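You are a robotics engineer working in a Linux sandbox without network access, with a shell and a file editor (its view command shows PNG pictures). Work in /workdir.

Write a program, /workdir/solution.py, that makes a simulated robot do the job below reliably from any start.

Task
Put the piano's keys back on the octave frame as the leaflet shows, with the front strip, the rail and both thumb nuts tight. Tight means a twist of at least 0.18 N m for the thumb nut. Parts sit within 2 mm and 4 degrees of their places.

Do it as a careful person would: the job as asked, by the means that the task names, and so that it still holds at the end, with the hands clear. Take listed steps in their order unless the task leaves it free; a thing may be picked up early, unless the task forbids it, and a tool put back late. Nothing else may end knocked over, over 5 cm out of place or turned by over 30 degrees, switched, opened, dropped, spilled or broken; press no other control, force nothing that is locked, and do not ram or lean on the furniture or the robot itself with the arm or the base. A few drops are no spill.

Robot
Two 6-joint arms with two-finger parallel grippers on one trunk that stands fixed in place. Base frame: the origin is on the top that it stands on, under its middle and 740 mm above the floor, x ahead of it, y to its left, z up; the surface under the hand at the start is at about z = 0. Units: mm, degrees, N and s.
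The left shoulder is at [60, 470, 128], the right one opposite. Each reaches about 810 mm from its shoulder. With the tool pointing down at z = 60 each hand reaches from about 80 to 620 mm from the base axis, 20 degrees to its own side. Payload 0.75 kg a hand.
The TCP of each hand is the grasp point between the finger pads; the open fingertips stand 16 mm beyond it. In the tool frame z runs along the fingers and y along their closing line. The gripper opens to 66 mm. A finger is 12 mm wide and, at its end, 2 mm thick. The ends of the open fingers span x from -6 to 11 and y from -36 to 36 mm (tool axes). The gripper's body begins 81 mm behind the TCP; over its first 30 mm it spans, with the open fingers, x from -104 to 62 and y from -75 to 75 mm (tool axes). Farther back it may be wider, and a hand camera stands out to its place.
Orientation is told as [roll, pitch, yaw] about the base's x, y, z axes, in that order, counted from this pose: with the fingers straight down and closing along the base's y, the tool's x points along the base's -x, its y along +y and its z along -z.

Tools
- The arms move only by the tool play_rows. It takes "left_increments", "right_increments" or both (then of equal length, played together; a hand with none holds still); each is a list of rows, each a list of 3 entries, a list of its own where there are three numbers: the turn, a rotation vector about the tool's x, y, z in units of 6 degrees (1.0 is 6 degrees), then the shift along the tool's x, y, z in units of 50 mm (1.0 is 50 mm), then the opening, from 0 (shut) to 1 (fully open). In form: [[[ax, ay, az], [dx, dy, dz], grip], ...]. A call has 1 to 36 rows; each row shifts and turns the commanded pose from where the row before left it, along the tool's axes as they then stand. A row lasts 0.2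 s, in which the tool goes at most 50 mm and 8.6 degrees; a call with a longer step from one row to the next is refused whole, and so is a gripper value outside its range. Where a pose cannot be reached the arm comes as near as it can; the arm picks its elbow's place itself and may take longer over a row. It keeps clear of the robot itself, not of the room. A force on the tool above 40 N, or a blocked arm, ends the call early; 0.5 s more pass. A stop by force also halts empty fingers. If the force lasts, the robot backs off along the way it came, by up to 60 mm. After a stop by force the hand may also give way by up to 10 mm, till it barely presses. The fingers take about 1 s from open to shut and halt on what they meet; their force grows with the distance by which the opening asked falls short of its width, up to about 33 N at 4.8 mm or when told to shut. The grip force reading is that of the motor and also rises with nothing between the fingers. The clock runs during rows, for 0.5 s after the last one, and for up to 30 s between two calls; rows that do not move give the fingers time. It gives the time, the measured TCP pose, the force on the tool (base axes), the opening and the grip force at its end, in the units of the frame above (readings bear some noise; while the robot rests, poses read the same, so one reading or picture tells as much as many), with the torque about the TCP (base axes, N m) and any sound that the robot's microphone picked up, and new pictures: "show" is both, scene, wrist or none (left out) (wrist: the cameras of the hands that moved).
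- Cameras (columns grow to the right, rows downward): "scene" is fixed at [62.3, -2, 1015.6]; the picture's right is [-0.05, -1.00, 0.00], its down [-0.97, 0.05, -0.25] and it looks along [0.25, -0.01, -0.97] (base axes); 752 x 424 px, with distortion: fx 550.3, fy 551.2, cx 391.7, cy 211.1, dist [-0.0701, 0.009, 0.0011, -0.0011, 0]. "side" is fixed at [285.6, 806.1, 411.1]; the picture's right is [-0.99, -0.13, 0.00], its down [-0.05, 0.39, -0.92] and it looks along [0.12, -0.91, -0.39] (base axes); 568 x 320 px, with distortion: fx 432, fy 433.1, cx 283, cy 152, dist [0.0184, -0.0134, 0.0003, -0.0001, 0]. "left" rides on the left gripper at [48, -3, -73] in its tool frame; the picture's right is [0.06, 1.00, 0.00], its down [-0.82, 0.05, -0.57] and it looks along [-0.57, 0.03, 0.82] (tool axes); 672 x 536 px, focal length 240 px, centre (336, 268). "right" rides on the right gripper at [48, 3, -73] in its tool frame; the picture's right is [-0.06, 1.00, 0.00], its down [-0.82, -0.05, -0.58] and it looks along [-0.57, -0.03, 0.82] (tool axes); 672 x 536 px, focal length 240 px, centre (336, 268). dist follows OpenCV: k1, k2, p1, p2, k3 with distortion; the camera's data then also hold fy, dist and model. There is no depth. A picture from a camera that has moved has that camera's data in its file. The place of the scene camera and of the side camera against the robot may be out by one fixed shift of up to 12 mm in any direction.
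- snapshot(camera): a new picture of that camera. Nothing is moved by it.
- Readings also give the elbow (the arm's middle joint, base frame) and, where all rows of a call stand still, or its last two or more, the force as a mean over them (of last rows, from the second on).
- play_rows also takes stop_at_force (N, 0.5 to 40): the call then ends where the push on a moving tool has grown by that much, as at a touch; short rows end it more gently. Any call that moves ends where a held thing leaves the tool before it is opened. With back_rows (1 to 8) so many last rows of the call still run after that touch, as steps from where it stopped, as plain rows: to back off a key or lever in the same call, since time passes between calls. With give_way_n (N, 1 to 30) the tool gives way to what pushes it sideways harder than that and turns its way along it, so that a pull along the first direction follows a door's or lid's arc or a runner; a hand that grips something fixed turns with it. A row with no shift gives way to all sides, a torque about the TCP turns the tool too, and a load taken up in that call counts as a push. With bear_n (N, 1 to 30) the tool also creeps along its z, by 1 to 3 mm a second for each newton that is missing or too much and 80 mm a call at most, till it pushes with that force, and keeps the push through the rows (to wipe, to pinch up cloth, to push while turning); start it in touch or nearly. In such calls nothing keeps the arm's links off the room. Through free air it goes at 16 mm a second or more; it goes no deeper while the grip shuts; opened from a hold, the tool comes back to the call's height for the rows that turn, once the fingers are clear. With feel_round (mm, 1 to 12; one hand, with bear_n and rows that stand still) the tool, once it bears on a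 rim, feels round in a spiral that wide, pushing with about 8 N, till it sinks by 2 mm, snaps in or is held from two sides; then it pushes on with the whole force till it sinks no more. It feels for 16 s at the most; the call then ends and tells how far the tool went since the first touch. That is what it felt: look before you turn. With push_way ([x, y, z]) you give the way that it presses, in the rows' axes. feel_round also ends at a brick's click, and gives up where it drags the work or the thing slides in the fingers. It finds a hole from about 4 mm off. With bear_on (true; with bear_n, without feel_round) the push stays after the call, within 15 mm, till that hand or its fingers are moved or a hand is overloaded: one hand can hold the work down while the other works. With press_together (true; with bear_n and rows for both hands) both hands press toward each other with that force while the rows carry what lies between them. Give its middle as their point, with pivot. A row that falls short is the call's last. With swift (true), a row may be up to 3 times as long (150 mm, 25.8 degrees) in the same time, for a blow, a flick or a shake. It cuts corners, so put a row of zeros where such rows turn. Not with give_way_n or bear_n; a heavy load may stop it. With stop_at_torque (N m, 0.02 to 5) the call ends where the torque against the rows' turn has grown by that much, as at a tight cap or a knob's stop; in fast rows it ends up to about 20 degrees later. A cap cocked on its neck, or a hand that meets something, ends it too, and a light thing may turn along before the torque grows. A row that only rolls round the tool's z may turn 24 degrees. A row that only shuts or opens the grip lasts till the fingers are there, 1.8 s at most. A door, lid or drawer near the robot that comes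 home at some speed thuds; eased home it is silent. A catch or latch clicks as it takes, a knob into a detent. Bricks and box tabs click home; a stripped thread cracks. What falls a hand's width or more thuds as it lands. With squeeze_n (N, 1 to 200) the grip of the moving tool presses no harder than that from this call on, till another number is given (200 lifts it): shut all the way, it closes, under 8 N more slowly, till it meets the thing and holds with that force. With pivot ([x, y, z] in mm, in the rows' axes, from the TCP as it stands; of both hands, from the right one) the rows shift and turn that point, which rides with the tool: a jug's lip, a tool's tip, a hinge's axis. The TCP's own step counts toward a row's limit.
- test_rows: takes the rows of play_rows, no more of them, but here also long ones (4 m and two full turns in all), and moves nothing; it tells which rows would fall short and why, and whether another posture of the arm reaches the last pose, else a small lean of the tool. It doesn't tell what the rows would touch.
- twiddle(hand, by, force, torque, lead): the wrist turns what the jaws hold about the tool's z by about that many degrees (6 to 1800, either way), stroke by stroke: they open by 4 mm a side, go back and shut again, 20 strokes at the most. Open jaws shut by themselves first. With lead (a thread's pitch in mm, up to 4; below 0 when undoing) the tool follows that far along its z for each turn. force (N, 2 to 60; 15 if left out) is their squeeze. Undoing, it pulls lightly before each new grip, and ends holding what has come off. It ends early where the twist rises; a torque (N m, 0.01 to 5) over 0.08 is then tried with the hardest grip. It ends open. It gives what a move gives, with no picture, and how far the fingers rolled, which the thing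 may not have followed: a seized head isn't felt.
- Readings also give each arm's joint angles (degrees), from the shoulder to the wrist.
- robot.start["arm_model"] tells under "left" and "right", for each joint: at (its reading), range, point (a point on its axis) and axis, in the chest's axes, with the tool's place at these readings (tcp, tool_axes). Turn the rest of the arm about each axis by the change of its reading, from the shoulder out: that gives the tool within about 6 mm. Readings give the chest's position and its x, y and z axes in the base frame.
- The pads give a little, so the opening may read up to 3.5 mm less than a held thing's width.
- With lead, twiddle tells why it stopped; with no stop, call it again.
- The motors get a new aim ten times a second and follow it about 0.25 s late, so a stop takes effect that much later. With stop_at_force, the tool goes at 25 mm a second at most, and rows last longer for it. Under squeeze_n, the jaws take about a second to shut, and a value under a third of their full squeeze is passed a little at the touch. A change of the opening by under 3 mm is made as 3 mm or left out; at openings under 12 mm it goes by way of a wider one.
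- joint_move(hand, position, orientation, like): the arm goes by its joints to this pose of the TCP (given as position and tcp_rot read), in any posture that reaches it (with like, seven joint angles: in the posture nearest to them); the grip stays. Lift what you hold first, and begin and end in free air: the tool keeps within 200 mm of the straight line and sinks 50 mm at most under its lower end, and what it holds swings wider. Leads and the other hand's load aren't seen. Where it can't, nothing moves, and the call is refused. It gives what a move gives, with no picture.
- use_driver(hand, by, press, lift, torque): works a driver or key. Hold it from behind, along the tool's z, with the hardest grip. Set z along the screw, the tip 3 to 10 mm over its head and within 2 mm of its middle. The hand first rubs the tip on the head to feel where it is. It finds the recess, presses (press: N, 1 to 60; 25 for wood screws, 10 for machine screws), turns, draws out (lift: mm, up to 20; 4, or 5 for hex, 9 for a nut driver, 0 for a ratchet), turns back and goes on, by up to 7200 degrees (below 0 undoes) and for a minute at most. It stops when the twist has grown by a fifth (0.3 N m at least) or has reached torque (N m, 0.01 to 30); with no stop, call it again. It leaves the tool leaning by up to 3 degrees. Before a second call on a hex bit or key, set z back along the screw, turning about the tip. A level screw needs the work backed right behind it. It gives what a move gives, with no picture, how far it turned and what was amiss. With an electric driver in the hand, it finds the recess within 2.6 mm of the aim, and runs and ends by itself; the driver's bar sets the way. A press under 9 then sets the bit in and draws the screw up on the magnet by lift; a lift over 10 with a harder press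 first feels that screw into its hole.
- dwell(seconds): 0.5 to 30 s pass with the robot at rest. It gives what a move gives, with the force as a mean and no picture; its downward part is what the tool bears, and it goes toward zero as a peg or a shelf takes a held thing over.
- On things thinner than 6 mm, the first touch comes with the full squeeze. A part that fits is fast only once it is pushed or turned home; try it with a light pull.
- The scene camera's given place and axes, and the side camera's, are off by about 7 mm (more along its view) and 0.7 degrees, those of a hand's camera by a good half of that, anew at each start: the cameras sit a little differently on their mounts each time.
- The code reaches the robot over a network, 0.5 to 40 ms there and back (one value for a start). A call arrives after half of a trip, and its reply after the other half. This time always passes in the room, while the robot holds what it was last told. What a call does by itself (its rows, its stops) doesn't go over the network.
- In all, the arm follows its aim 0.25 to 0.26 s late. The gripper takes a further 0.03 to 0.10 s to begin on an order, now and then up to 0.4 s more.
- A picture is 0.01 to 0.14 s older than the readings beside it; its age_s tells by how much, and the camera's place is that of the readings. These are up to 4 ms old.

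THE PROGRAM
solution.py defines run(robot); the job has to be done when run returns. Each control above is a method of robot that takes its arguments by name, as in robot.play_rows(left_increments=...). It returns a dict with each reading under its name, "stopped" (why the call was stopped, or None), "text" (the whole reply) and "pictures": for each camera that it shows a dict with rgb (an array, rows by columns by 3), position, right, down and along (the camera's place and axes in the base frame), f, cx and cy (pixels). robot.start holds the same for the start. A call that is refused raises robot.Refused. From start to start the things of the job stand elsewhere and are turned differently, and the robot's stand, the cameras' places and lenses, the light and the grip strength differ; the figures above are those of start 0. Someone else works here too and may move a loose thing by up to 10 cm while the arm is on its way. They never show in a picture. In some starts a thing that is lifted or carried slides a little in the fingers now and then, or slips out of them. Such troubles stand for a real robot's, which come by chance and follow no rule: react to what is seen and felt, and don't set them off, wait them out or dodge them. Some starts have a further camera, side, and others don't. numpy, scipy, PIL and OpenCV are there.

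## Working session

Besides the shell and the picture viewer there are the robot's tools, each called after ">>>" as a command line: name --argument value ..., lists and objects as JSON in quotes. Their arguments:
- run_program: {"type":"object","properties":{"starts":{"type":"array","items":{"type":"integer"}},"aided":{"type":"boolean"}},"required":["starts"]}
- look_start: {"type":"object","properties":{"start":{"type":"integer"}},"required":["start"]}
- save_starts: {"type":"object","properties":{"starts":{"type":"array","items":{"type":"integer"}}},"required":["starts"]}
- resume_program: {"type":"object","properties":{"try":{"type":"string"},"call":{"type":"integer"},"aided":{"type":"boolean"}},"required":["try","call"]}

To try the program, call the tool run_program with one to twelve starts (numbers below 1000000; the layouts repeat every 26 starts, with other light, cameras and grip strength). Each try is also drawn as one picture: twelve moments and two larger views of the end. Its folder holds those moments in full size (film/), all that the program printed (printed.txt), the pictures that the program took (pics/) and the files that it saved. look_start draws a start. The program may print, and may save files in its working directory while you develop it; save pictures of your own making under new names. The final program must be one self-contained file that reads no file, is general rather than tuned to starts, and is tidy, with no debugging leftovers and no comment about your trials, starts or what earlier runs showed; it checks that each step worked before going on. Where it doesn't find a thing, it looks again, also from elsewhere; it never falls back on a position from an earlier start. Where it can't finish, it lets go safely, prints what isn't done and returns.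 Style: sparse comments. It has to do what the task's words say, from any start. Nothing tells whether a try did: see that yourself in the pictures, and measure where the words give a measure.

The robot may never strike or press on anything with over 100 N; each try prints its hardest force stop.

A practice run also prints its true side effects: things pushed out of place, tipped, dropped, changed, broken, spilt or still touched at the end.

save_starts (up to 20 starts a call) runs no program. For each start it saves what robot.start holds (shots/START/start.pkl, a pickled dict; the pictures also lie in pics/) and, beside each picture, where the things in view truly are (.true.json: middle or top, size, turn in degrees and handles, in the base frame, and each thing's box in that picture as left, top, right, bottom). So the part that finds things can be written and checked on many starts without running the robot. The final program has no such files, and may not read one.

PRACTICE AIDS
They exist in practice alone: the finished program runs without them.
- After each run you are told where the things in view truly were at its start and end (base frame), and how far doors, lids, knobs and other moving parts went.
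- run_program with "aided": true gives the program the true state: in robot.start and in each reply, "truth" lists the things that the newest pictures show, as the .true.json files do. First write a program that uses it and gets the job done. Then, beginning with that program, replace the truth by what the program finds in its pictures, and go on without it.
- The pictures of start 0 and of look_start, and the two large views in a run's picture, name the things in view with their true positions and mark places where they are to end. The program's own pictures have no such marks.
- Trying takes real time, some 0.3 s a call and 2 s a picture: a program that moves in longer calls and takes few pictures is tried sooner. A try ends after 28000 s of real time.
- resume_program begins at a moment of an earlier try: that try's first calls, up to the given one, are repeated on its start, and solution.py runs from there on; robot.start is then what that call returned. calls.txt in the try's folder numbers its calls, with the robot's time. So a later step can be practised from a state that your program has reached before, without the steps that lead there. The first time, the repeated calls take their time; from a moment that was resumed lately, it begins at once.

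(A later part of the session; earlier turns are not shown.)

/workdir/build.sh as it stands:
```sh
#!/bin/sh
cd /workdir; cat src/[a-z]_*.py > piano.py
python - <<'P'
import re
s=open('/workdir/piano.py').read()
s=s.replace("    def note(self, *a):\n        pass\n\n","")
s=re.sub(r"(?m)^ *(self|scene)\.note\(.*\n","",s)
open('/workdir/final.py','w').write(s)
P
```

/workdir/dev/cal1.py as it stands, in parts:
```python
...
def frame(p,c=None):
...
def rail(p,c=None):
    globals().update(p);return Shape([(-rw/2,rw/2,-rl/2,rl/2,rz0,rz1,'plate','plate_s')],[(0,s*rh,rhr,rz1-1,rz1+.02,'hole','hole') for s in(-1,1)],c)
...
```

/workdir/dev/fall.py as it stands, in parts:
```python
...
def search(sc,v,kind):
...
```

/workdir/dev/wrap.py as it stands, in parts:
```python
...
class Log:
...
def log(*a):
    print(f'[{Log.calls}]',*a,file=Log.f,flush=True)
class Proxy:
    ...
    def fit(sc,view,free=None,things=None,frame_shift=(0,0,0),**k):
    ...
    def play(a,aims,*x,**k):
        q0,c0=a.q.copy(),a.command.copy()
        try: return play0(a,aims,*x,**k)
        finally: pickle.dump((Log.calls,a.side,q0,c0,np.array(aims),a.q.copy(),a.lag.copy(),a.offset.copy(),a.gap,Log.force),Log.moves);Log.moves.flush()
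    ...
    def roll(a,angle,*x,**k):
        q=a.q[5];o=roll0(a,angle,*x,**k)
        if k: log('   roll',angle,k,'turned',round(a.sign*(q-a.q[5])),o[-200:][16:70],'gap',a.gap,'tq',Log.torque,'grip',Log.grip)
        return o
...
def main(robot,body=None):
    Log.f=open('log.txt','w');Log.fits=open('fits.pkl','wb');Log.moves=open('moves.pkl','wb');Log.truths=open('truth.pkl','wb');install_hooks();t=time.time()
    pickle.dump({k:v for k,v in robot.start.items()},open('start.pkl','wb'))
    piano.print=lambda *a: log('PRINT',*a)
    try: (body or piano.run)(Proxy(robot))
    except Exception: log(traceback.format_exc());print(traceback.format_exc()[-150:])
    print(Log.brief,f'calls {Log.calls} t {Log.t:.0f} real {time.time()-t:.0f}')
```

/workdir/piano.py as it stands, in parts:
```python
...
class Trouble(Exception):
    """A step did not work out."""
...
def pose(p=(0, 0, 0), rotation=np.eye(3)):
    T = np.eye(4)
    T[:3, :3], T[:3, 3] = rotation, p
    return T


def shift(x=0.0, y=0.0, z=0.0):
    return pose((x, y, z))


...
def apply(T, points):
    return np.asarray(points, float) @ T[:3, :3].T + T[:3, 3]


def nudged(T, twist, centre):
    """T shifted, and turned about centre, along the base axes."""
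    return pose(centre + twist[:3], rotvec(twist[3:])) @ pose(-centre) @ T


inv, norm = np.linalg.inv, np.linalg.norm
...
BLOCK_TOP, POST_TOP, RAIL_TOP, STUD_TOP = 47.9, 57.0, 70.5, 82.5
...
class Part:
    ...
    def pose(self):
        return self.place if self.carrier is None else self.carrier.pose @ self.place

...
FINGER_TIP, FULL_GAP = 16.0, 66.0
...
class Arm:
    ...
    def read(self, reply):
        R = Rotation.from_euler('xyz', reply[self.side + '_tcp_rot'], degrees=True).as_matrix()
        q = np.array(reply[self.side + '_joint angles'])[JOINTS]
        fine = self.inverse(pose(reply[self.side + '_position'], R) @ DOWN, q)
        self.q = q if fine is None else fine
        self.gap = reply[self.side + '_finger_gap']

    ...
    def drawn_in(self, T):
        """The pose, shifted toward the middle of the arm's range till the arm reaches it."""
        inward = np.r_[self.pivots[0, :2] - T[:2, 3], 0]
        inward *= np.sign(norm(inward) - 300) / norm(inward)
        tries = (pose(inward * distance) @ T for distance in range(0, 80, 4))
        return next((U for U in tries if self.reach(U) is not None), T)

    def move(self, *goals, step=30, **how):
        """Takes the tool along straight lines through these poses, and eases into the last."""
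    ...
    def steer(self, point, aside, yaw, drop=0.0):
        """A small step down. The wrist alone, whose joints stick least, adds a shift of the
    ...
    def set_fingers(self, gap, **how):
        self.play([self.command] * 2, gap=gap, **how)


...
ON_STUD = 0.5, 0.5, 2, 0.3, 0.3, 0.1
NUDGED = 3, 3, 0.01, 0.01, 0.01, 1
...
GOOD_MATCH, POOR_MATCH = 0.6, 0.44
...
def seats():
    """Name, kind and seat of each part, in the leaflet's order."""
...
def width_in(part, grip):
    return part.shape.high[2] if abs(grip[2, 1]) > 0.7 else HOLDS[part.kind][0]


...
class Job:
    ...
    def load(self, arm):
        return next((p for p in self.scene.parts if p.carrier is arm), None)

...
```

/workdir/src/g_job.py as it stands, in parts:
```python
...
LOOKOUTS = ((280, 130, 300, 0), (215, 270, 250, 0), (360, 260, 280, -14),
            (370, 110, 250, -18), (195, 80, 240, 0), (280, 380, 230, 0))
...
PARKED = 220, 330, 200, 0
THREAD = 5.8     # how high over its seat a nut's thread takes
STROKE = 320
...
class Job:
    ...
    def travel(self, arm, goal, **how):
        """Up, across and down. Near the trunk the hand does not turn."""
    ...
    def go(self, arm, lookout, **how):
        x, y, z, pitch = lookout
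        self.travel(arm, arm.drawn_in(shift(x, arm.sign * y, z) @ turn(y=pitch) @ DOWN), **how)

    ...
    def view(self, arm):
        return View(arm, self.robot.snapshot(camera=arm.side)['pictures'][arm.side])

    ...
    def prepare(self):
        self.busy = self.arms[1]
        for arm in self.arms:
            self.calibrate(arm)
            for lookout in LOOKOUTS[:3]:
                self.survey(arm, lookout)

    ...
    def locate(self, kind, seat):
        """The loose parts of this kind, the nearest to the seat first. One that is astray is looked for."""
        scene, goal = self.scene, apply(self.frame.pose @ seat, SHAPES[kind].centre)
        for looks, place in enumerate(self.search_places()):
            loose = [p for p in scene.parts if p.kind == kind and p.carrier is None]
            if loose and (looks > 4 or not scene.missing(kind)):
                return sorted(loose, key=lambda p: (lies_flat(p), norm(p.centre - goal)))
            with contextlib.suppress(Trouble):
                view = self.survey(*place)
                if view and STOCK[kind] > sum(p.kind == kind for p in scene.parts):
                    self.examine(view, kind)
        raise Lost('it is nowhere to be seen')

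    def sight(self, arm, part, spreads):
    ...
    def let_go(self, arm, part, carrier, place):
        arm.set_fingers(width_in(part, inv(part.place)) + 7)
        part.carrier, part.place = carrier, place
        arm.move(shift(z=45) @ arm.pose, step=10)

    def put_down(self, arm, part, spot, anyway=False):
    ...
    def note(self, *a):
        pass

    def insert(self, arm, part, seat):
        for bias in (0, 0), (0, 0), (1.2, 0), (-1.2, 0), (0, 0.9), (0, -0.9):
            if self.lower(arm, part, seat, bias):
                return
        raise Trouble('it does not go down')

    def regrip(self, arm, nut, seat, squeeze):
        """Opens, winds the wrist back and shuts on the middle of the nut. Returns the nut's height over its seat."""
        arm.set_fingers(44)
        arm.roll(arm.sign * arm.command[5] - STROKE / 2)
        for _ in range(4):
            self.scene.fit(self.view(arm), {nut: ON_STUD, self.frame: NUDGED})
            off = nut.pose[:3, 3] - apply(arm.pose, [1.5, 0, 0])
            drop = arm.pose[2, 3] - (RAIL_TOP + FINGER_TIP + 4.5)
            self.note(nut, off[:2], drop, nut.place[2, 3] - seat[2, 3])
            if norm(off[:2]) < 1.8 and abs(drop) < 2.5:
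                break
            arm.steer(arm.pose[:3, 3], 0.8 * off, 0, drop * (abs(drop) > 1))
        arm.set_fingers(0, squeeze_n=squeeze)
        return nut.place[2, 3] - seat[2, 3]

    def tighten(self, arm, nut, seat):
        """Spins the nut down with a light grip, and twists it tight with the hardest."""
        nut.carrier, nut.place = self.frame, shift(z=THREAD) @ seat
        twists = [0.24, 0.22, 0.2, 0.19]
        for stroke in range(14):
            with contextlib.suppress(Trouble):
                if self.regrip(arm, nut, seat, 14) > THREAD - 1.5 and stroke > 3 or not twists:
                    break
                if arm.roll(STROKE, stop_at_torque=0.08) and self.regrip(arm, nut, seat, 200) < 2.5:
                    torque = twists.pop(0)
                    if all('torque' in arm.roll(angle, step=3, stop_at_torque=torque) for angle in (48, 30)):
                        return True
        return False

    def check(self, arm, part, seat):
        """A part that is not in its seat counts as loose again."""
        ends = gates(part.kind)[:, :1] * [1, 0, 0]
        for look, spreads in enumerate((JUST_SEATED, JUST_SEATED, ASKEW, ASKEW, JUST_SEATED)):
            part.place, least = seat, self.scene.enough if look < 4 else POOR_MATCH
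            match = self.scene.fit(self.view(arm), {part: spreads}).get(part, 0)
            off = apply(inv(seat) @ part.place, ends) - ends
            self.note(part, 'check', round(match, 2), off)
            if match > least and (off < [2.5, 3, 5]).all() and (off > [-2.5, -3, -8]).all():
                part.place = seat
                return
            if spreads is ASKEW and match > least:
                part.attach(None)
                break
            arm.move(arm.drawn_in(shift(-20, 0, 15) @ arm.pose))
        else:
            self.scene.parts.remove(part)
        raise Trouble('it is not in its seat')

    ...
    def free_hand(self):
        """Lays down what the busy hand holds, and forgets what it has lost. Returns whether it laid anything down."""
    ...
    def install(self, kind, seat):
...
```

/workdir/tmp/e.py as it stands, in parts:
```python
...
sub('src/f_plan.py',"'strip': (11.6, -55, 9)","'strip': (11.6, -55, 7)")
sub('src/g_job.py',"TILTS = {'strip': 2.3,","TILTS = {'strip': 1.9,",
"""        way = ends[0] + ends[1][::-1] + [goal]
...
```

View /workdir/tmp/a.jpg

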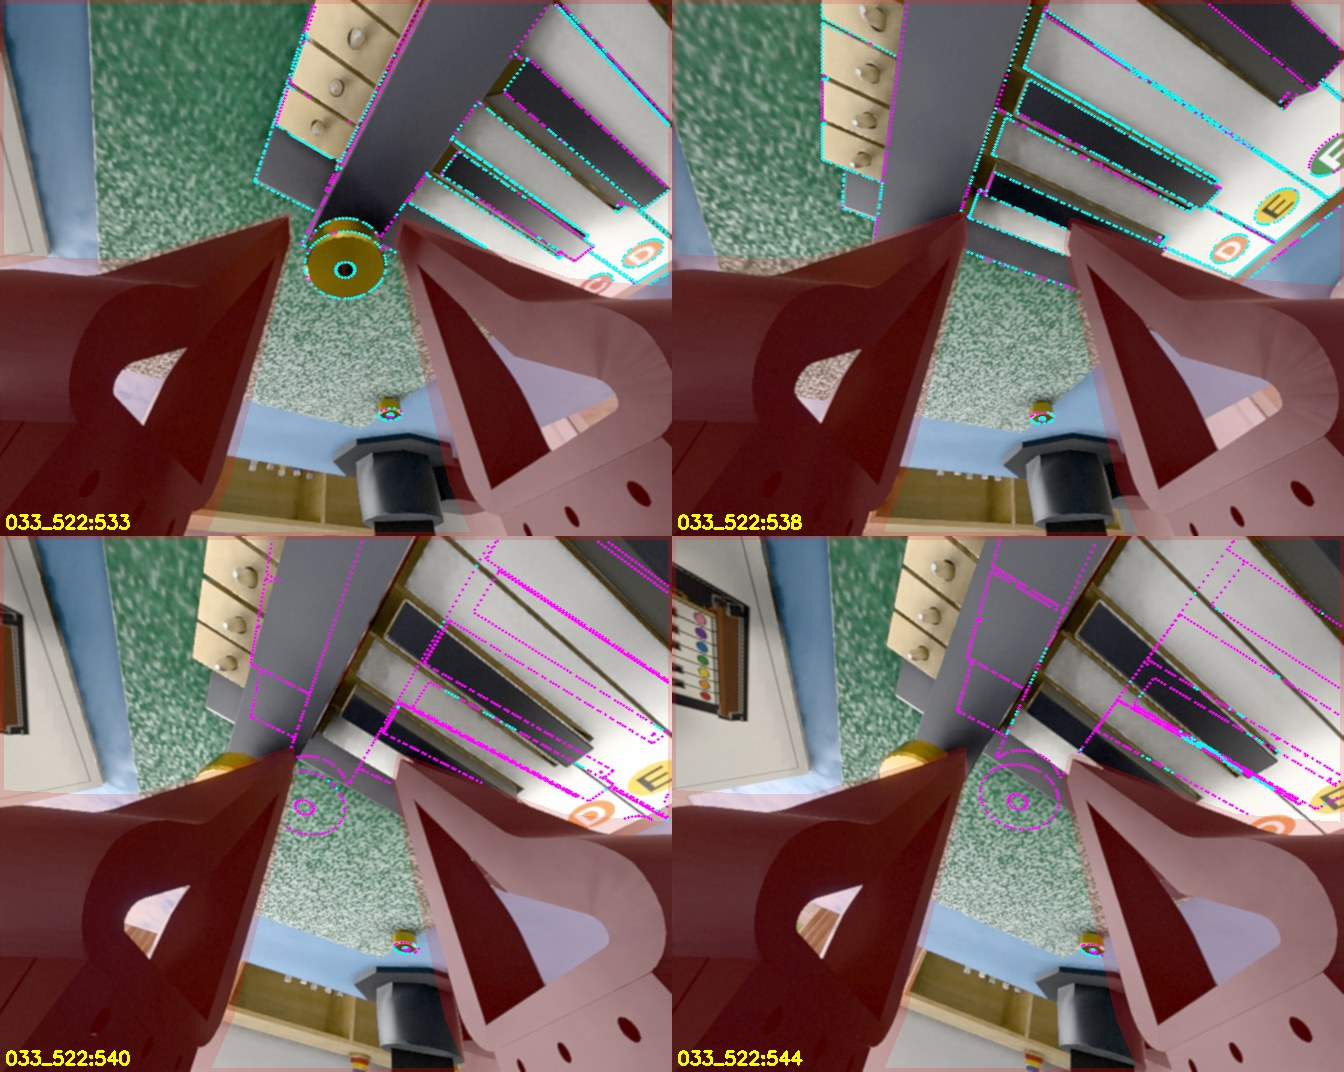

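```bash
cd /workdir && sed -n '526,550p' runs/033_start522/calls.txt | cut -c1-400; ls runs/033_start522 | head -30
```

```text
526 689.6 s play_rows
527 690.8 s play_rows
528 694.1 s play_rows
529 694.1 s snapshot
530 695.7 s play_rows
531 695.7 s snapshot
532 697.2 s play_rows
533 697.2 s snapshot
534 699.8 s play_rows
535 705.3 s play_rows
536 706.4 s play_rows
537 709.9 s play_rows
538 710.0 s snapshot
539 711.9 s play_rows
540 711.9 s snapshot
541 713.4 s play_rows
542 713.4 s snapshot
543 714.7 s play_rows
544 714.8 s snapshot
545 717.3 s play_rows
546 723.2 s play_rows
547 724.8 s play_rows
548 728.3 s play_rows
549 728.3 s snapshot
550 729.5 s play_rows
calls.txt
film
film.png
fits.pkl
log.txt
moves.pkl
pics
printed.txt
solution.py
start.pkl
state_110.pkl
state_138.pkl
state_174.pkl
state_18.pkl
state_218.pkl
state_261.pkl
state_303.pkl
state_339.pkl
state_372.pkl
state_399.pkl
state_44.pkl
state_450.pkl
state_478.pkl
state_506.pkl
state_74.pkl
truth.pkl
```

```bash
cd /workdir && python - <<'P'
import re,glob
for f in sorted(glob.glob('runs/033_*/log.txt')):
    out='';on=False;first=False
    for l in open(f):
        if '] tighten' in l: on=True;first=True;out+='\n   '
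        elif '] check' in l or '] pick' in l: on=False
        elif on and 'roll' in l and 'turned' in l:
            m=re.search(r"'stop_at_torque': ([\d.]+)} turned (-?\d+).*gap ([\d.]+)",l);out+=f' R{m[2]}'+('!' if float(m[1])>.1 else '');first=True
        elif on:
            m=re.match(r'\[\d+\]    nut \[\s*(\S+)\s+(\S+)\] (\S+) (\S+)',l)
            if m: out+=(f' | h{float(m[4]):.1f} ' if first else ',')+f'{float(m[3]):.1f}';first=False
    print(f[5:17],out)
P
```

```text
033_start520 
    | h6.0 4.3,1.6 R320 | h5.8 -1.5,-0.9,-0.7 R319 | h5.1 -1.7 R319 | h4.4 -1.9 R319 | h3.2 -2.5 R319 | h2.3 -2.3 R319 | h1.4 -2.8,-2.5,-1.1 R278 | h0.7 -2.8,-2.6,-2.4,0.2 R11! R2!
    | h5.6 5.4,1.5 R319 | h4.8 -1.3 R319 | h3.9 -3.1,-3.1,-2.9,-0.8 R319 | h3.2 0.3 R320 | h2.3 1.0,1.1 R319 | h1.3 1.3 R319 | h0.5 1.6 R293 | h-0.1 1.6 R24! R3!
033_start521 
    | h6.2 0.8,0.3 R319 | h5.4 -0.8 R319 | h4.5 -1.1 R319 | h3.8 -1.9 R319 | h3.1 -3.0,-2.4 R319 | h1.8 -1.7 R319 | h0.9 -1.4 R298 | h0.5 -2.1,-1.4,-0.8 R47! | h0.3 -0.2 R101 | h0.0 1.1,1.3 R42! | h0.3 3.5,3.3,-0.9 R34 | h0.5 -2.1,-2.2,-1.6 R32! R1!
    | h5.5 2.9,1.0,0.7 R319 | h4.7 -1.5 R319 | h3.8 -2.4 R319 | h3.0 -2.5 R319 | h2.0 -2.5,-2.6,-2.3 R319 | h1.1 -0.8 R319 | h0.2 -0.2 R270 | h-0.5 0.8,0.4 R8! R2!
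033_start522 
    | h6.3 3.8,3.1,-0.1 R319 | h6.6 -4.4,-1.4,1.3,2.1 R319 | h6.6 7.0,-0.3,-1.1,0.8 R118 | h5.9 -1.0,-3.8,-1.4,0.2,3.4,3.0,3.4,3.1
033_start523 
    | h6.3 3.1,2.1 R319 | h5.6 -0.9 R319 | h4.8 -2.1 R319 | h4.0 -2.7,-2.6,-2.5 R319 | h3.1 -1.1,-0.8 R320 | h2.1 0.1 R319 | h1.2 0.8 R297 | h0.7 1.6,1.3,0.6 R23! R3!
    | h6.4 1.6 R319 | h5.6 -0.2 R319 | h4.7 -1.4 R319 | h3.7 -2.3 R319 | h2.9 -3.3,-3.1,-1.9 R319 | h2.0 0.3 R319 | h1.2 1.6 R290 | h0.5 5.1,2.3 R20! R3!
033_start524 
    | h5.8 4.4,3.2,-0.3 R319 | h5.1 -3.4,-3.5,-2.2,-1.7 R319 | h4.4 -0.1 R319 | h3.6 0.2 R319 | h2.9 0.7 R319 | h2.0 0.8 R319 | h1.0 0.9 R301 | h0.1 0.2 R3! R1!
    | h5.7 4.8,2.6,-0.3 R319 | h5.1 -3.5,-3.1,-2.9,-0.3 R319 | h4.3 1.1 R319 | h3.5 1.6 R319 | h2.6 1.9,1.4 R319 | h1.9 1.2 R319 | h1.0 1.0 R259 | h0.4 1.8 R6! R1!
033_start525 
    | h6.2 2.7,2.2,0.4 R319 | h5.8 -2.2 R319 | h5.1 -3.2,-3.3,-3.0,-2.0 R319 | h4.0 3.0,2.6,0.9 R319 | h2.9 0.0 R319 | h2.4 0.1 R319 | h1.3 -0.9 R301 | h0.6 -0.9,-0.8,-0.5 R7! R1!
    | h5.6 4.0,2.2 R319 | h5.3 -1.2 R319 | h4.3 -2.6,-2.6,-2.4,-2.1 R319 | h3.8 1.0 R319 | h2.9 1.2 R319 | h2.1 2.1,1.8,1.3 R319 | h1.4 0.5 R271 | h0.8 3.0,3.0,1.5 R13! R2!
033_start526 
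    | h6.1 3.7,1.5 R319 | h5.8 -0.3 R319 | h5.0 -1.1 R319 | h4.4 -2.7,-2.0 R319 | h3.5 -1.8 R319 | h2.5 -1.6 R319 | h1.7 -2.1 R303 | h0.6 0.0 R3! R1!
    | h5.4 3.5,2.4 R319 | h4.7 -0.7 R319 | h3.9 -1.8 R319 | h3.1 -2.2 R319 | h2.4 -2.6,-2.7,-2.3 R319 | h1.4 -0.7 R319 | h0.6 -0.3 R297 | h-0.1 3.9,3.9,2.4 R28! R3!
033_start527 
    | h6.2 3.8,2.0 R319 | h5.6 -0.9 R319 | h4.8 -2.1 R319 | h4.0 -2.8,-2.8,-2.4,-0.6 R319 | h3.1 0.4 R319 | h2.1 0.8 R319 | h1.4 1.1 R297 | h0.5 1.6,1.6 R2! R25!
    | h5.6 3.6,2.2 R319 | h5.4 -1.5 R319 | h4.4 -2.6,-2.5 R319 | h3.6 -2.3 R319 | h2.8 -2.2 R319 | h2.0 -2.2 R319 | h1.2 -2.1 R307 | h0.5 -2.7,-2.3,-1.5 R5! R1!
033_start528 
    | h6.0 2.7,2.6,1.4 R319 | h5.6 -1.7 R319 | h4.6 -2.9,-3.0,-2.6,-0.9 R319 | h3.9 0.5 R319 | h3.1 0.9 R319 | h2.0 1.8,1.9 R319 | h1.1 0.7 R290 | h0.4 0.6 R21! R2!
    | h5.7 1.3,0.5,0.2 R319 | h4.8 -1.9 R319 | h4.2 -2.4 R319 | h3.3 -3.0,-2.9,-1.9,-1.6 R319 | h2.6 1.4 R319 | h1.6 2.2,2.2,1.8 R319 | h0.7 0.7 R291 | h0.1 0.1 R28! R3!
033_start529 
    | h6.3 2.3,1.9 R319 | h5.5 -0.8 R319 | h4.6 -2.3,-1.5 R319 | h3.8 -1.5 R319 | h2.9 -1.9 R319 | h2.2 -1.8 R319 | h1.4 -1.8 R290 | h0.4 -1.8 R22! R2!
    | h6.0 5.8,0.6 R319 | h5.4 -2.6,-2.7,-0.1 R319 | h4.5 -0.2 R319 | h3.6 -0.5 R319 | h2.8 -0.7 R319 | h1.9 -0.8 R319 | h1.0 -0.7 R276 | h0.2 -0.7 R8! R3!
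033_start530 
    | h5.5 3.9,2.6,-0.1 R319 | h5.3 -1.8,-1.8 R319 | h4.4 -2.1 R319 | h3.6 -2.3 R319 | h2.8 -2.5,-2.3 R319 | h2.0 -1.7 R319 | h1.1 -1.4 R293 | h0.6 -0.4,-0.1 R21! R3!
    | h5.9 4.9,0.0 R319 | h5.9 4.3,4.1,-4.1,-4.6 R319 | h5.0 6.3,1.5 R319 | h4.0 -1.9 R319 | h3.3 0.9 R319 | h2.5 -0.6 R319 | h1.4 0.4 R319 | h0.8 1.9 R260 | h0.1 1.8,1.1 R4! R1!
033_start531 
    | h6.5 5.1,4.1,0.3 R319 | h6.2 -2.6,-3.2,-3.4,-0.1 R319 | h5.1 1.1 R319 | h4.1 1.2,1.2 R318 | h3.6 0.8 R319 | h2.6 0.8 R319 | h1.8 1.5 R296 | h0.9 1.2 R32! R2!
    | h6.2 4.4,-0.1 R319 | h5.3 -2.3 R319 | h4.5 -3.4,-3.4,-1.7 R319 | h3.6 -0.7 R319 | h2.8 -0.5 R319 | h1.9 0.4 R319 | h1.0 0.0 R291 | h0.2 -1.2 R20! R2!
```

```bash
cd /workdir && awk '/\] tighten/{n++} n==1' runs/033_start521/log.txt | awk '/\] check/{exit} {print}' | sed 's/ off \[[^]]*\]//; s/  */ /g; s/| fr.*fz/fz/' | cut -c1-200 | tail -48; python - <<'P'
import pickle
s=pickle.load(open('/workdir/runs/033_start521/start.pkl','rb'))
print(s['arm_model']['left']['range'],s['arm_model']['right']['range'])
P
grep -a "^\[570\]\|^\[582\]" runs/033_start522/log.txt | cut -c1-500; ls dev; cat dev/tip1.py
```

```text
[604] fit l fr 0.67 nut 0.96 [369.3 67.7 89.9] F [297.1 -33.2] -3.8 0.9s
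[604] nut [ 0.1 -0.2] -1.11 4.46 fz 1.9
[606] roll 320 {'stop_at_torque': 0.08} turned 319 gap 25.2 tq 0.12 grip 14.4
[609] fit l fr 0.82 nut 0.94 [368.3 68.0 89.1] F [296.8 -33.2] -3.8 0.7s
[609] nut [ 0.8 -0.4] -1.94 3.75 fz 0.5
[611] roll 320 {'stop_at_torque': 0.08} turned 319 gap 25.2 tq 0.1 grip 14.4
[614] fit l fr 0.74 nut 0.96 [367.6 69.3 88.0] F [296.9 -33.1] -3.8 0.8s
[614] nut [ 1.7 -1.6] -2.99 3.1 fz -1.2
[616] fit l fr 0.71 nut 0.94 [368.7 68.0 88.6] F [296.7 -32.8] -4.0 0.7s
[616] nut [ 0.6 -0.1] -2.42 2.76 fz -0.4
[618] roll 320 {'stop_at_torque': 0.08} turned 319 gap 25.2 tq 0.09 grip 14.0
[621] fit l fr 0.68 nut 0.94 [369.5 67.2 89.3] F [297.1 -33.0] -3.7 0.8s
[621] nut [-0.3 0.7] -1.72 1.8 fz -0.4
[623] roll 320 {'stop_at_torque': 0.08} turned 319 gap 25.2 tq 0.14 grip 14.3
[626] fit l fr 0.74 nut 0.93 [369.6 66.9 89.6] F [296.7 -32.9] -3.8 0.8s
[626] nut [-0.6 1.0] -1.44 0.94 fz -1.5
[629] roll 320 {'stop_at_torque': 0.08} turned 298 pped: stopped in row 15 (left hand): the torque grew b gap 25.6 tq -0.16 grip 12.2
[632] fit l fr 0.65 nut 0.96 [369.1 70.7 88.9] F [297.0 -32.9] -3.8 0.8s
[632] nut [ 0.2 -2.6] -2.11 0.45 fz -0.3
[634] fit l fr 0.66 nut 0.95 [368.5 70.5 89.7] F [296.7 -32.8] -4.0 0.8s
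[634] nut [ 0.7 -2.7] -1.35 0.33 fz -1.0
[636] fit l fr 0.77 nut 0.94 [369.7 68.5 90.1] F [296.6 -32.7] -4.0 0.9s
[636] nut [-0.6 -0.6] -0.85 0.34 fz -2.3
[638] roll 48 {'step': 3, 'stop_at_torque': 0.24} turned 47 gap 24.8 tq 0.2 grip 25.1
[641] fit l fr 0.79 nut 0.97 [369.1 66.6 90.8] F [297.2 -32.8] -3.8 0.8s
[641] nut [0.3 1.5] -0.17 0.26 fz -1.4
[644] roll 320 {'stop_at_torque': 0.08} turned 101 pped: stopped in row 6 (left hand): the torque grew by gap 0.0 tq -0.11 grip 19.6
[647] fit l fr 0.78 nut 0.98 [374.5 70.3 92.1] F [299.6 -33.5] -5.1 1.4s
[647] nut [-0.1 -4.6] 1.14 0.0 fz -1.2
[649] fit l fr 0.78 nut 0.96 [375.2 66.8 92.3] F [299.6 -33.2] -5.2 0.9s
[649] nut [-0.7 -1.1] 1.28 -0.09 fz -0.2
[651] !! stopped in row 16 (left hand): the held thing left the tool; the commanded pose is now the measured one ['stopped in row 16 (left hand): the held thing left the tool; the commanded pose is no
[652] roll 48 {'step': 3, 'stop_at_torque': 0.22} turned 42 pped: stopped in row 16 (left hand): the held thing le gap 0.0 tq -0.02 grip 18.4
[655] fit l fr 0.83 nut 0.93 [370.7 61.7 94.5] F [299.1 -30.8] -4.0 1.0s
[655] nut [1.3 8.0] 3.54 0.34 fz -0.1
[657] fit l fr 0.82 nut 0.92 [373.5 66.5 94.3] F [299.2 -30.7] -4.1 0.9s
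[657] nut [-1.4 3.2] 3.29 0.38 fz 2.6
[659] fit l fr 0.77 nut 0.91 [372.7 70.0 90.1] F [299.1 -30.7] -4.2 0.9s
[659] nut [-0.4 -0.3] -0.88 0.46 fz 1.9
[662] roll 320 {'stop_at_torque': 0.08} turned 34 pped: stopped in row 3 (left hand): the torque grew by gap 26.0 tq -0.02 grip 12.6
[665] fit l fr 0.80 nut 0.94 [372.5 71.5 88.9] F [299.5 -30.9] -4.1 1.0s
[665] nut [-0.1 -1.9] -2.06 0.45 fz 0.2
[667] fit l fr 0.84 nut 0.94 [371.7 72.2 88.8] F [298.8 -30.7] -4.2 0.8s
[667] nut [ 0.2 -2.2] -2.24 0.34 fz -1.2
[669] fit l fr 0.80 nut 0.95 [371.4 71.7 89.4] F [299.2 -30.5] -4.2 0.8s
[669] nut [ 0.9 -1.5] -1.58 0.43 fz -1.9
[672] roll 48 {'step': 3, 'stop_at_torque': 0.2} turned 32 pped: stopped in row 13 (left hand): the torque grew b gap 25.2 tq -0.21 grip 24.8
[674] roll 30 {'step': 3, 'stop_at_torque': 0.2} turned 1 pped: stopped in row 3 (left hand): the torque grew by gap 25.2 tq -0.18 grip 24.4
[[-175.0, 175.0], [-104.0, 70.0], [0.0, 0.0], [2.0, 178.0], [-175.0, 175.0], [-105.0, 126.0], [-175.0, 175.0]] [[-175.0, 175.0], [-104.0, 70.0], [0.0, 0.0], [2.0, 178.0], [-175.0, 175.0], [-105.0, 126.0], [-175.0, 175.0]]
[570]   !! None ["left hand out of reach, approached as far as the arm can: row 1 (row 1: the arm can't take that pose from this posture; short by 0.0 mm and 3.0 degrees)"]
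[582]   !! None ["left hand out of reach, approached as far as the arm can: row 1 (row 1: the arm can't take that pose from this posture; short by 0.0 mm and 3.0 degrees)"]
[582] pick left nut  t=762
__pycache__
ba.py
bench.py
cal0.py
cal1.py
cal2.py
cal3.py
d2.sh
det.py
det2.py
det3.py
det4.py
drop1.py
fake.py
fall.py
ff.py
fing.py
full.py
kin1.py
lg.sh
lt.sh
multi.py
mv.py
mz.py
nz.py
paint.py
paint2.py
pairs.py
replay.py
res.py
show.py
slips.py
stat.py
sub.py
t1.py
t10.py
t11.py
t12.py
t13.py
t14.py
t15.py
t16.py
t17.py
t18.py
t19.py
t2.py
t20.py
t21.py
t3.py
t4.py
t5.py
t6.py
t7.py
t8.py
t9.py
tip1.py
util.py
wrap.py
zoom.py
import sys,os;sys.path.insert(0,'/workdir/dev')
from wrap import *
NAME=dict(zip('CDEFGAB',['red','orange','yellow','green','blue','purple','pink']),black='black',strip='strip',rail='rail',nut='nut')
def true(kind,c):
    T=Log.truth;T=T['things'] if isinstance(T,dict) else T
    t=[t for t in T if NAME[kind] in t['name']]
    return min(t,key=lambda t:norm(np.array(t['centre'])-c)) if t else None
def show(t): return t and {k:v for k,v in t.items() if k in('centre','yaw','tilt','size')}
def body(robot):
    job=Job(robot);job.prepare();rng=np.random.default_rng(int(abs(robot.start['left_position'][0])*10));sc=job.scene
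    S=seats();order=list(rng.permutation([12,13,14,15,int(rng.integers(7)),int(rng.integers(7)),7]));t0=time.time()
    for i in order:
        name,kind,seat=S[i];sc.enough=GOOD_MATCH
        loose=[p for p in sc.parts if p.kind==kind and p.carrier is None and lies_flat(p) and p.pose[2,3]>5]
        if not loose or time.time()-t0>900: continue
        Log.brief+=f'|{kind}'
        try:
            part,arm,grip,goal,final=plan(sc,[loose[rng.integers(len(loose))]],seat);P=part.pose
            job.pick(arm,part,grip);c=part.centre;T=arm.pose;tip=apply(T,TIP);how=None
            for _ in range(20):
                a=rng.choice([-1,1])*rng.choice([48,75,75] if kind!='nut' else [45,60,80]);h=(28 if abs(a)<50 else 75)+rng.uniform(0,15)
                U=pose(tip+[0,0,h],rotvec(P[:3,0]*a))@pose(-tip)@T
                if arm.reach(U,2) is not None and arm.reach(shift(z=50)@U,2) is not None and apply(U,[0,0,-90])[1]*arm.sign>-50: how=a;break
            arm.move(shift(z=h+40)@T)
            if how: arm.move(shift(z=40)@U,U)
            arm.set_fingers(arm.gap+16);sc.parts.remove(part);arm.move(arm.drawn_in(shift(z=60)@arm.pose))
            log('DROP',kind,how,c)
            for attempt in range(5):
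                try:
                    job.free_hand();parts=job.locate(kind,seat);p=min(parts,key=lambda p:(lies_flat(p),norm(p.centre-c)))
                    log('LOCATED',describe(p),'truth',show(true(kind,p.centre)))
                    if lies_flat(p): t=true(kind,p.centre);Log.brief+=f'~{t and round(t.get("tilt",0))}';break
                    if tipped(p) and kind=='nut': job.stroke_over(p);continue
                    if tipped(p): job.turn_upright(p)
                    else:
                        p,arm,grip,goal,final=plan(sc,[p],seat);job.pick(arm,p,grip)
                    job.free_hand();job.survey(job.busy,LOOKOUTS[4]);t=true(kind,p.centre);log('RESULT',describe(p),show(t));Log.brief+=f'={t and round(t.get("tilt",0))}'
                except Lost: Log.brief+='LOST';break
                except Trouble as e: log('FAILED',kind,e)
            # put it back where it came from, to keep the table spots free
            p=next((p for p in sc.parts if p.kind==kind and lies_flat(p) and p.pose[2,3]<5),None)
            if p and all(q.shape.distance(apply(inv(q.pose)@P,p.shape.points[::9]))>5 for q in sc.parts if q is not p):
                f=carries(sc,p,p.pose,alike(kind,P),False,1.4)
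                if f: p.place=f[3];job.pick(f[0],p,f[1]);job.put_down(f[0],p,f[2])
        except Trouble as e:
            log('FAILED',kind,e)
            try: job.free_hand()
            except Trouble: pass
    job.go(job.busy,PARKED);Log.brief=re.sub(r'^s+','',Log.brief)
def short(self):
    yield from itertools.islice(sp0(self),7)
sp0=Job.search_places;Job.search_places=short
def run(robot): main(robot,body)
```

```bash
cd /workdir && cp -r src tmp/src_2300 && python - <<'P'
s=open('src/g_job.py').read()
a=s.index('    def regrip(');b=s.index('    def check(')
s=s[:a]+'''    def regrip(self, arm, nut, seat, squeeze):
        """Lets go, winds the wrist back above the nut and takes it again. Returns its height over its seat."""
        arm.set_fingers(min(arm.gap + 14, 44))
        arm.move(shift(z=STUD_TOP + 16 + FINGER_TIP - arm.pose[2, 3]) @ arm.pose)
        arm.roll(arm.sign * arm.command[5] - STROKE / 2)
        for look in range(6):
            if self.scene.fit(self.view(arm), {nut: ON_STUD, self.frame: NUDGED}).get(nut, 0) < POOR_MATCH:
                raise Trouble('the nut is not on its stud')
            tip = apply(arm.pose, [1.5, 0, FINGER_TIP])
            off = apply(nut.pose, [0, 0, 5]) - tip
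            self.note(nut, off[:2], -off[2], nut.place[2, 3] - seat[2, 3])
            if norm(off[:2]) < 1.8 and abs(off[2]) < 2:
                break
            if look:
                arm.steer(tip, 0.8 * off, 0, -off[2] * (abs(off[2]) > 1))
            else:
                upright = np.degrees(np.cross(arm.pose[:3, 2], [0, 0, -1]))
                arm.move(*(nudged(arm.pose, np.r_[off * [1, 1, k], upright], tip) for k in (0.2, 1)), step=12, gap=44)
        # Without the aim beyond the dead band, the fingertips do not creep down onto the rail.
        arm.play([arm.q + arm.lag[:, 0]] * 2, gap=0, squeeze_n=squeeze)
        return nut.place[2, 3] - seat[2, 3]

    def tighten(self, arm, nut, seat):
        """Spins the nut down with a light grip, and twists it tight with the hardest."""
        nut.carrier, nut.place = self.frame, shift(z=THREAD) @ seat
        above = inv(self.frame.pose) @ shift(z=25) @ arm.pose
        twists = [0.24, 0.23, 0.22, 0.21, 0.2, 0.19]
        for stroke in range(18):
            try:
                if self.regrip(arm, nut, seat, 14) > THREAD - 1.5 and stroke > 5 or not twists:
                    break
                if arm.roll(STROKE, stop_at_torque=0.08) and self.regrip(arm, nut, seat, 200) < 2.5:
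                    torque = twists.pop(0)
                    if all('torque' in arm.roll(angle, step=3, stop_at_torque=torque) for angle in (48, 30)):
                        return True
            except Trouble:
                with contextlib.suppress(Trouble):
                    self.look(arm, LOOKOUTS[0])
                    self.travel(arm, self.frame.pose @ above)
        return False

'''+s[b:]
s=s.replace('''        arm.set_fingers(width_in(part, inv(part.place)) + 7)
        part.carrier, part.place = carrier, place
        arm.move(shift(z=45) @ arm.pose, step=10)
''','''        with contextlib.suppress(Trouble):
            arm.set_fingers(width_in(part, inv(part.place)) + 7)
        part.carrier, part.place = carrier, place
        with contextlib.suppress(Trouble):
            arm.move(shift(z=45) @ arm.pose, step=10)
''')
s=s.replace('''            arm.move(arm.drawn_in(shift(-20, 0, 15) @ arm.pose))
        else:''','''            with contextlib.suppress(Trouble):
                arm.move(arm.drawn_in(shift(-20, 0, 15) @ arm.pose))
        else:''')
open('src/g_job.py','w').write(s)
P
./build.sh; cat > dev/nuts.py <<'P'
import sys,os;sys.path.insert(0,'/workdir/dev')
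from wrap import *
def body(robot):
    job=Job(robot);job.prepare()
    try:
        for name,kind,seat in seats()[-3:]: job.install(kind,seat)
    except Trouble as e: log('STOP',e);Log.brief+='STOP'
    job.free_hand();job.go(job.busy,PARKED)
def run(robot): main(robot,body)
P
cat > dev/nst.py <<'P'
import re,glob,sys
for f in sorted(glob.glob(f'/workdir/runs/{sys.argv[1]}*/log.txt')):
    out='';on=False;first=False
    for l in open(f):
        if '] tighten' in l: on=True;first=True;out+='\n   '
        elif '] check' in l or '] pick' in l: on=False
        elif on and 'roll' in l and 'turned' in l:
            m=re.search(r"'stop_at_torque': ([\d.]+)} turned (-?\d+).*gap ([\d.]+)",l);out+=f' R{m[2]}'+('!' if float(m[1])>.1 else '')+('(off)' if float(m[3])<20 else '');first=True
        elif on:
            m=re.match(r'\[\d+\]    nut \[\s*(\S+)\s+(\S+)\] (\S+) (\S+)',l)
            if m: out+=f' |h{float(m[4]):.1f}' if first else f' {float(m[3]):.0f}/{(float(m[1])**2+float(m[2])**2)**.5:.0f}';first=False
    print(f.split('/')[-2],out)
P
cp dev/nuts.py solution.py
```

```text
(no output)
```

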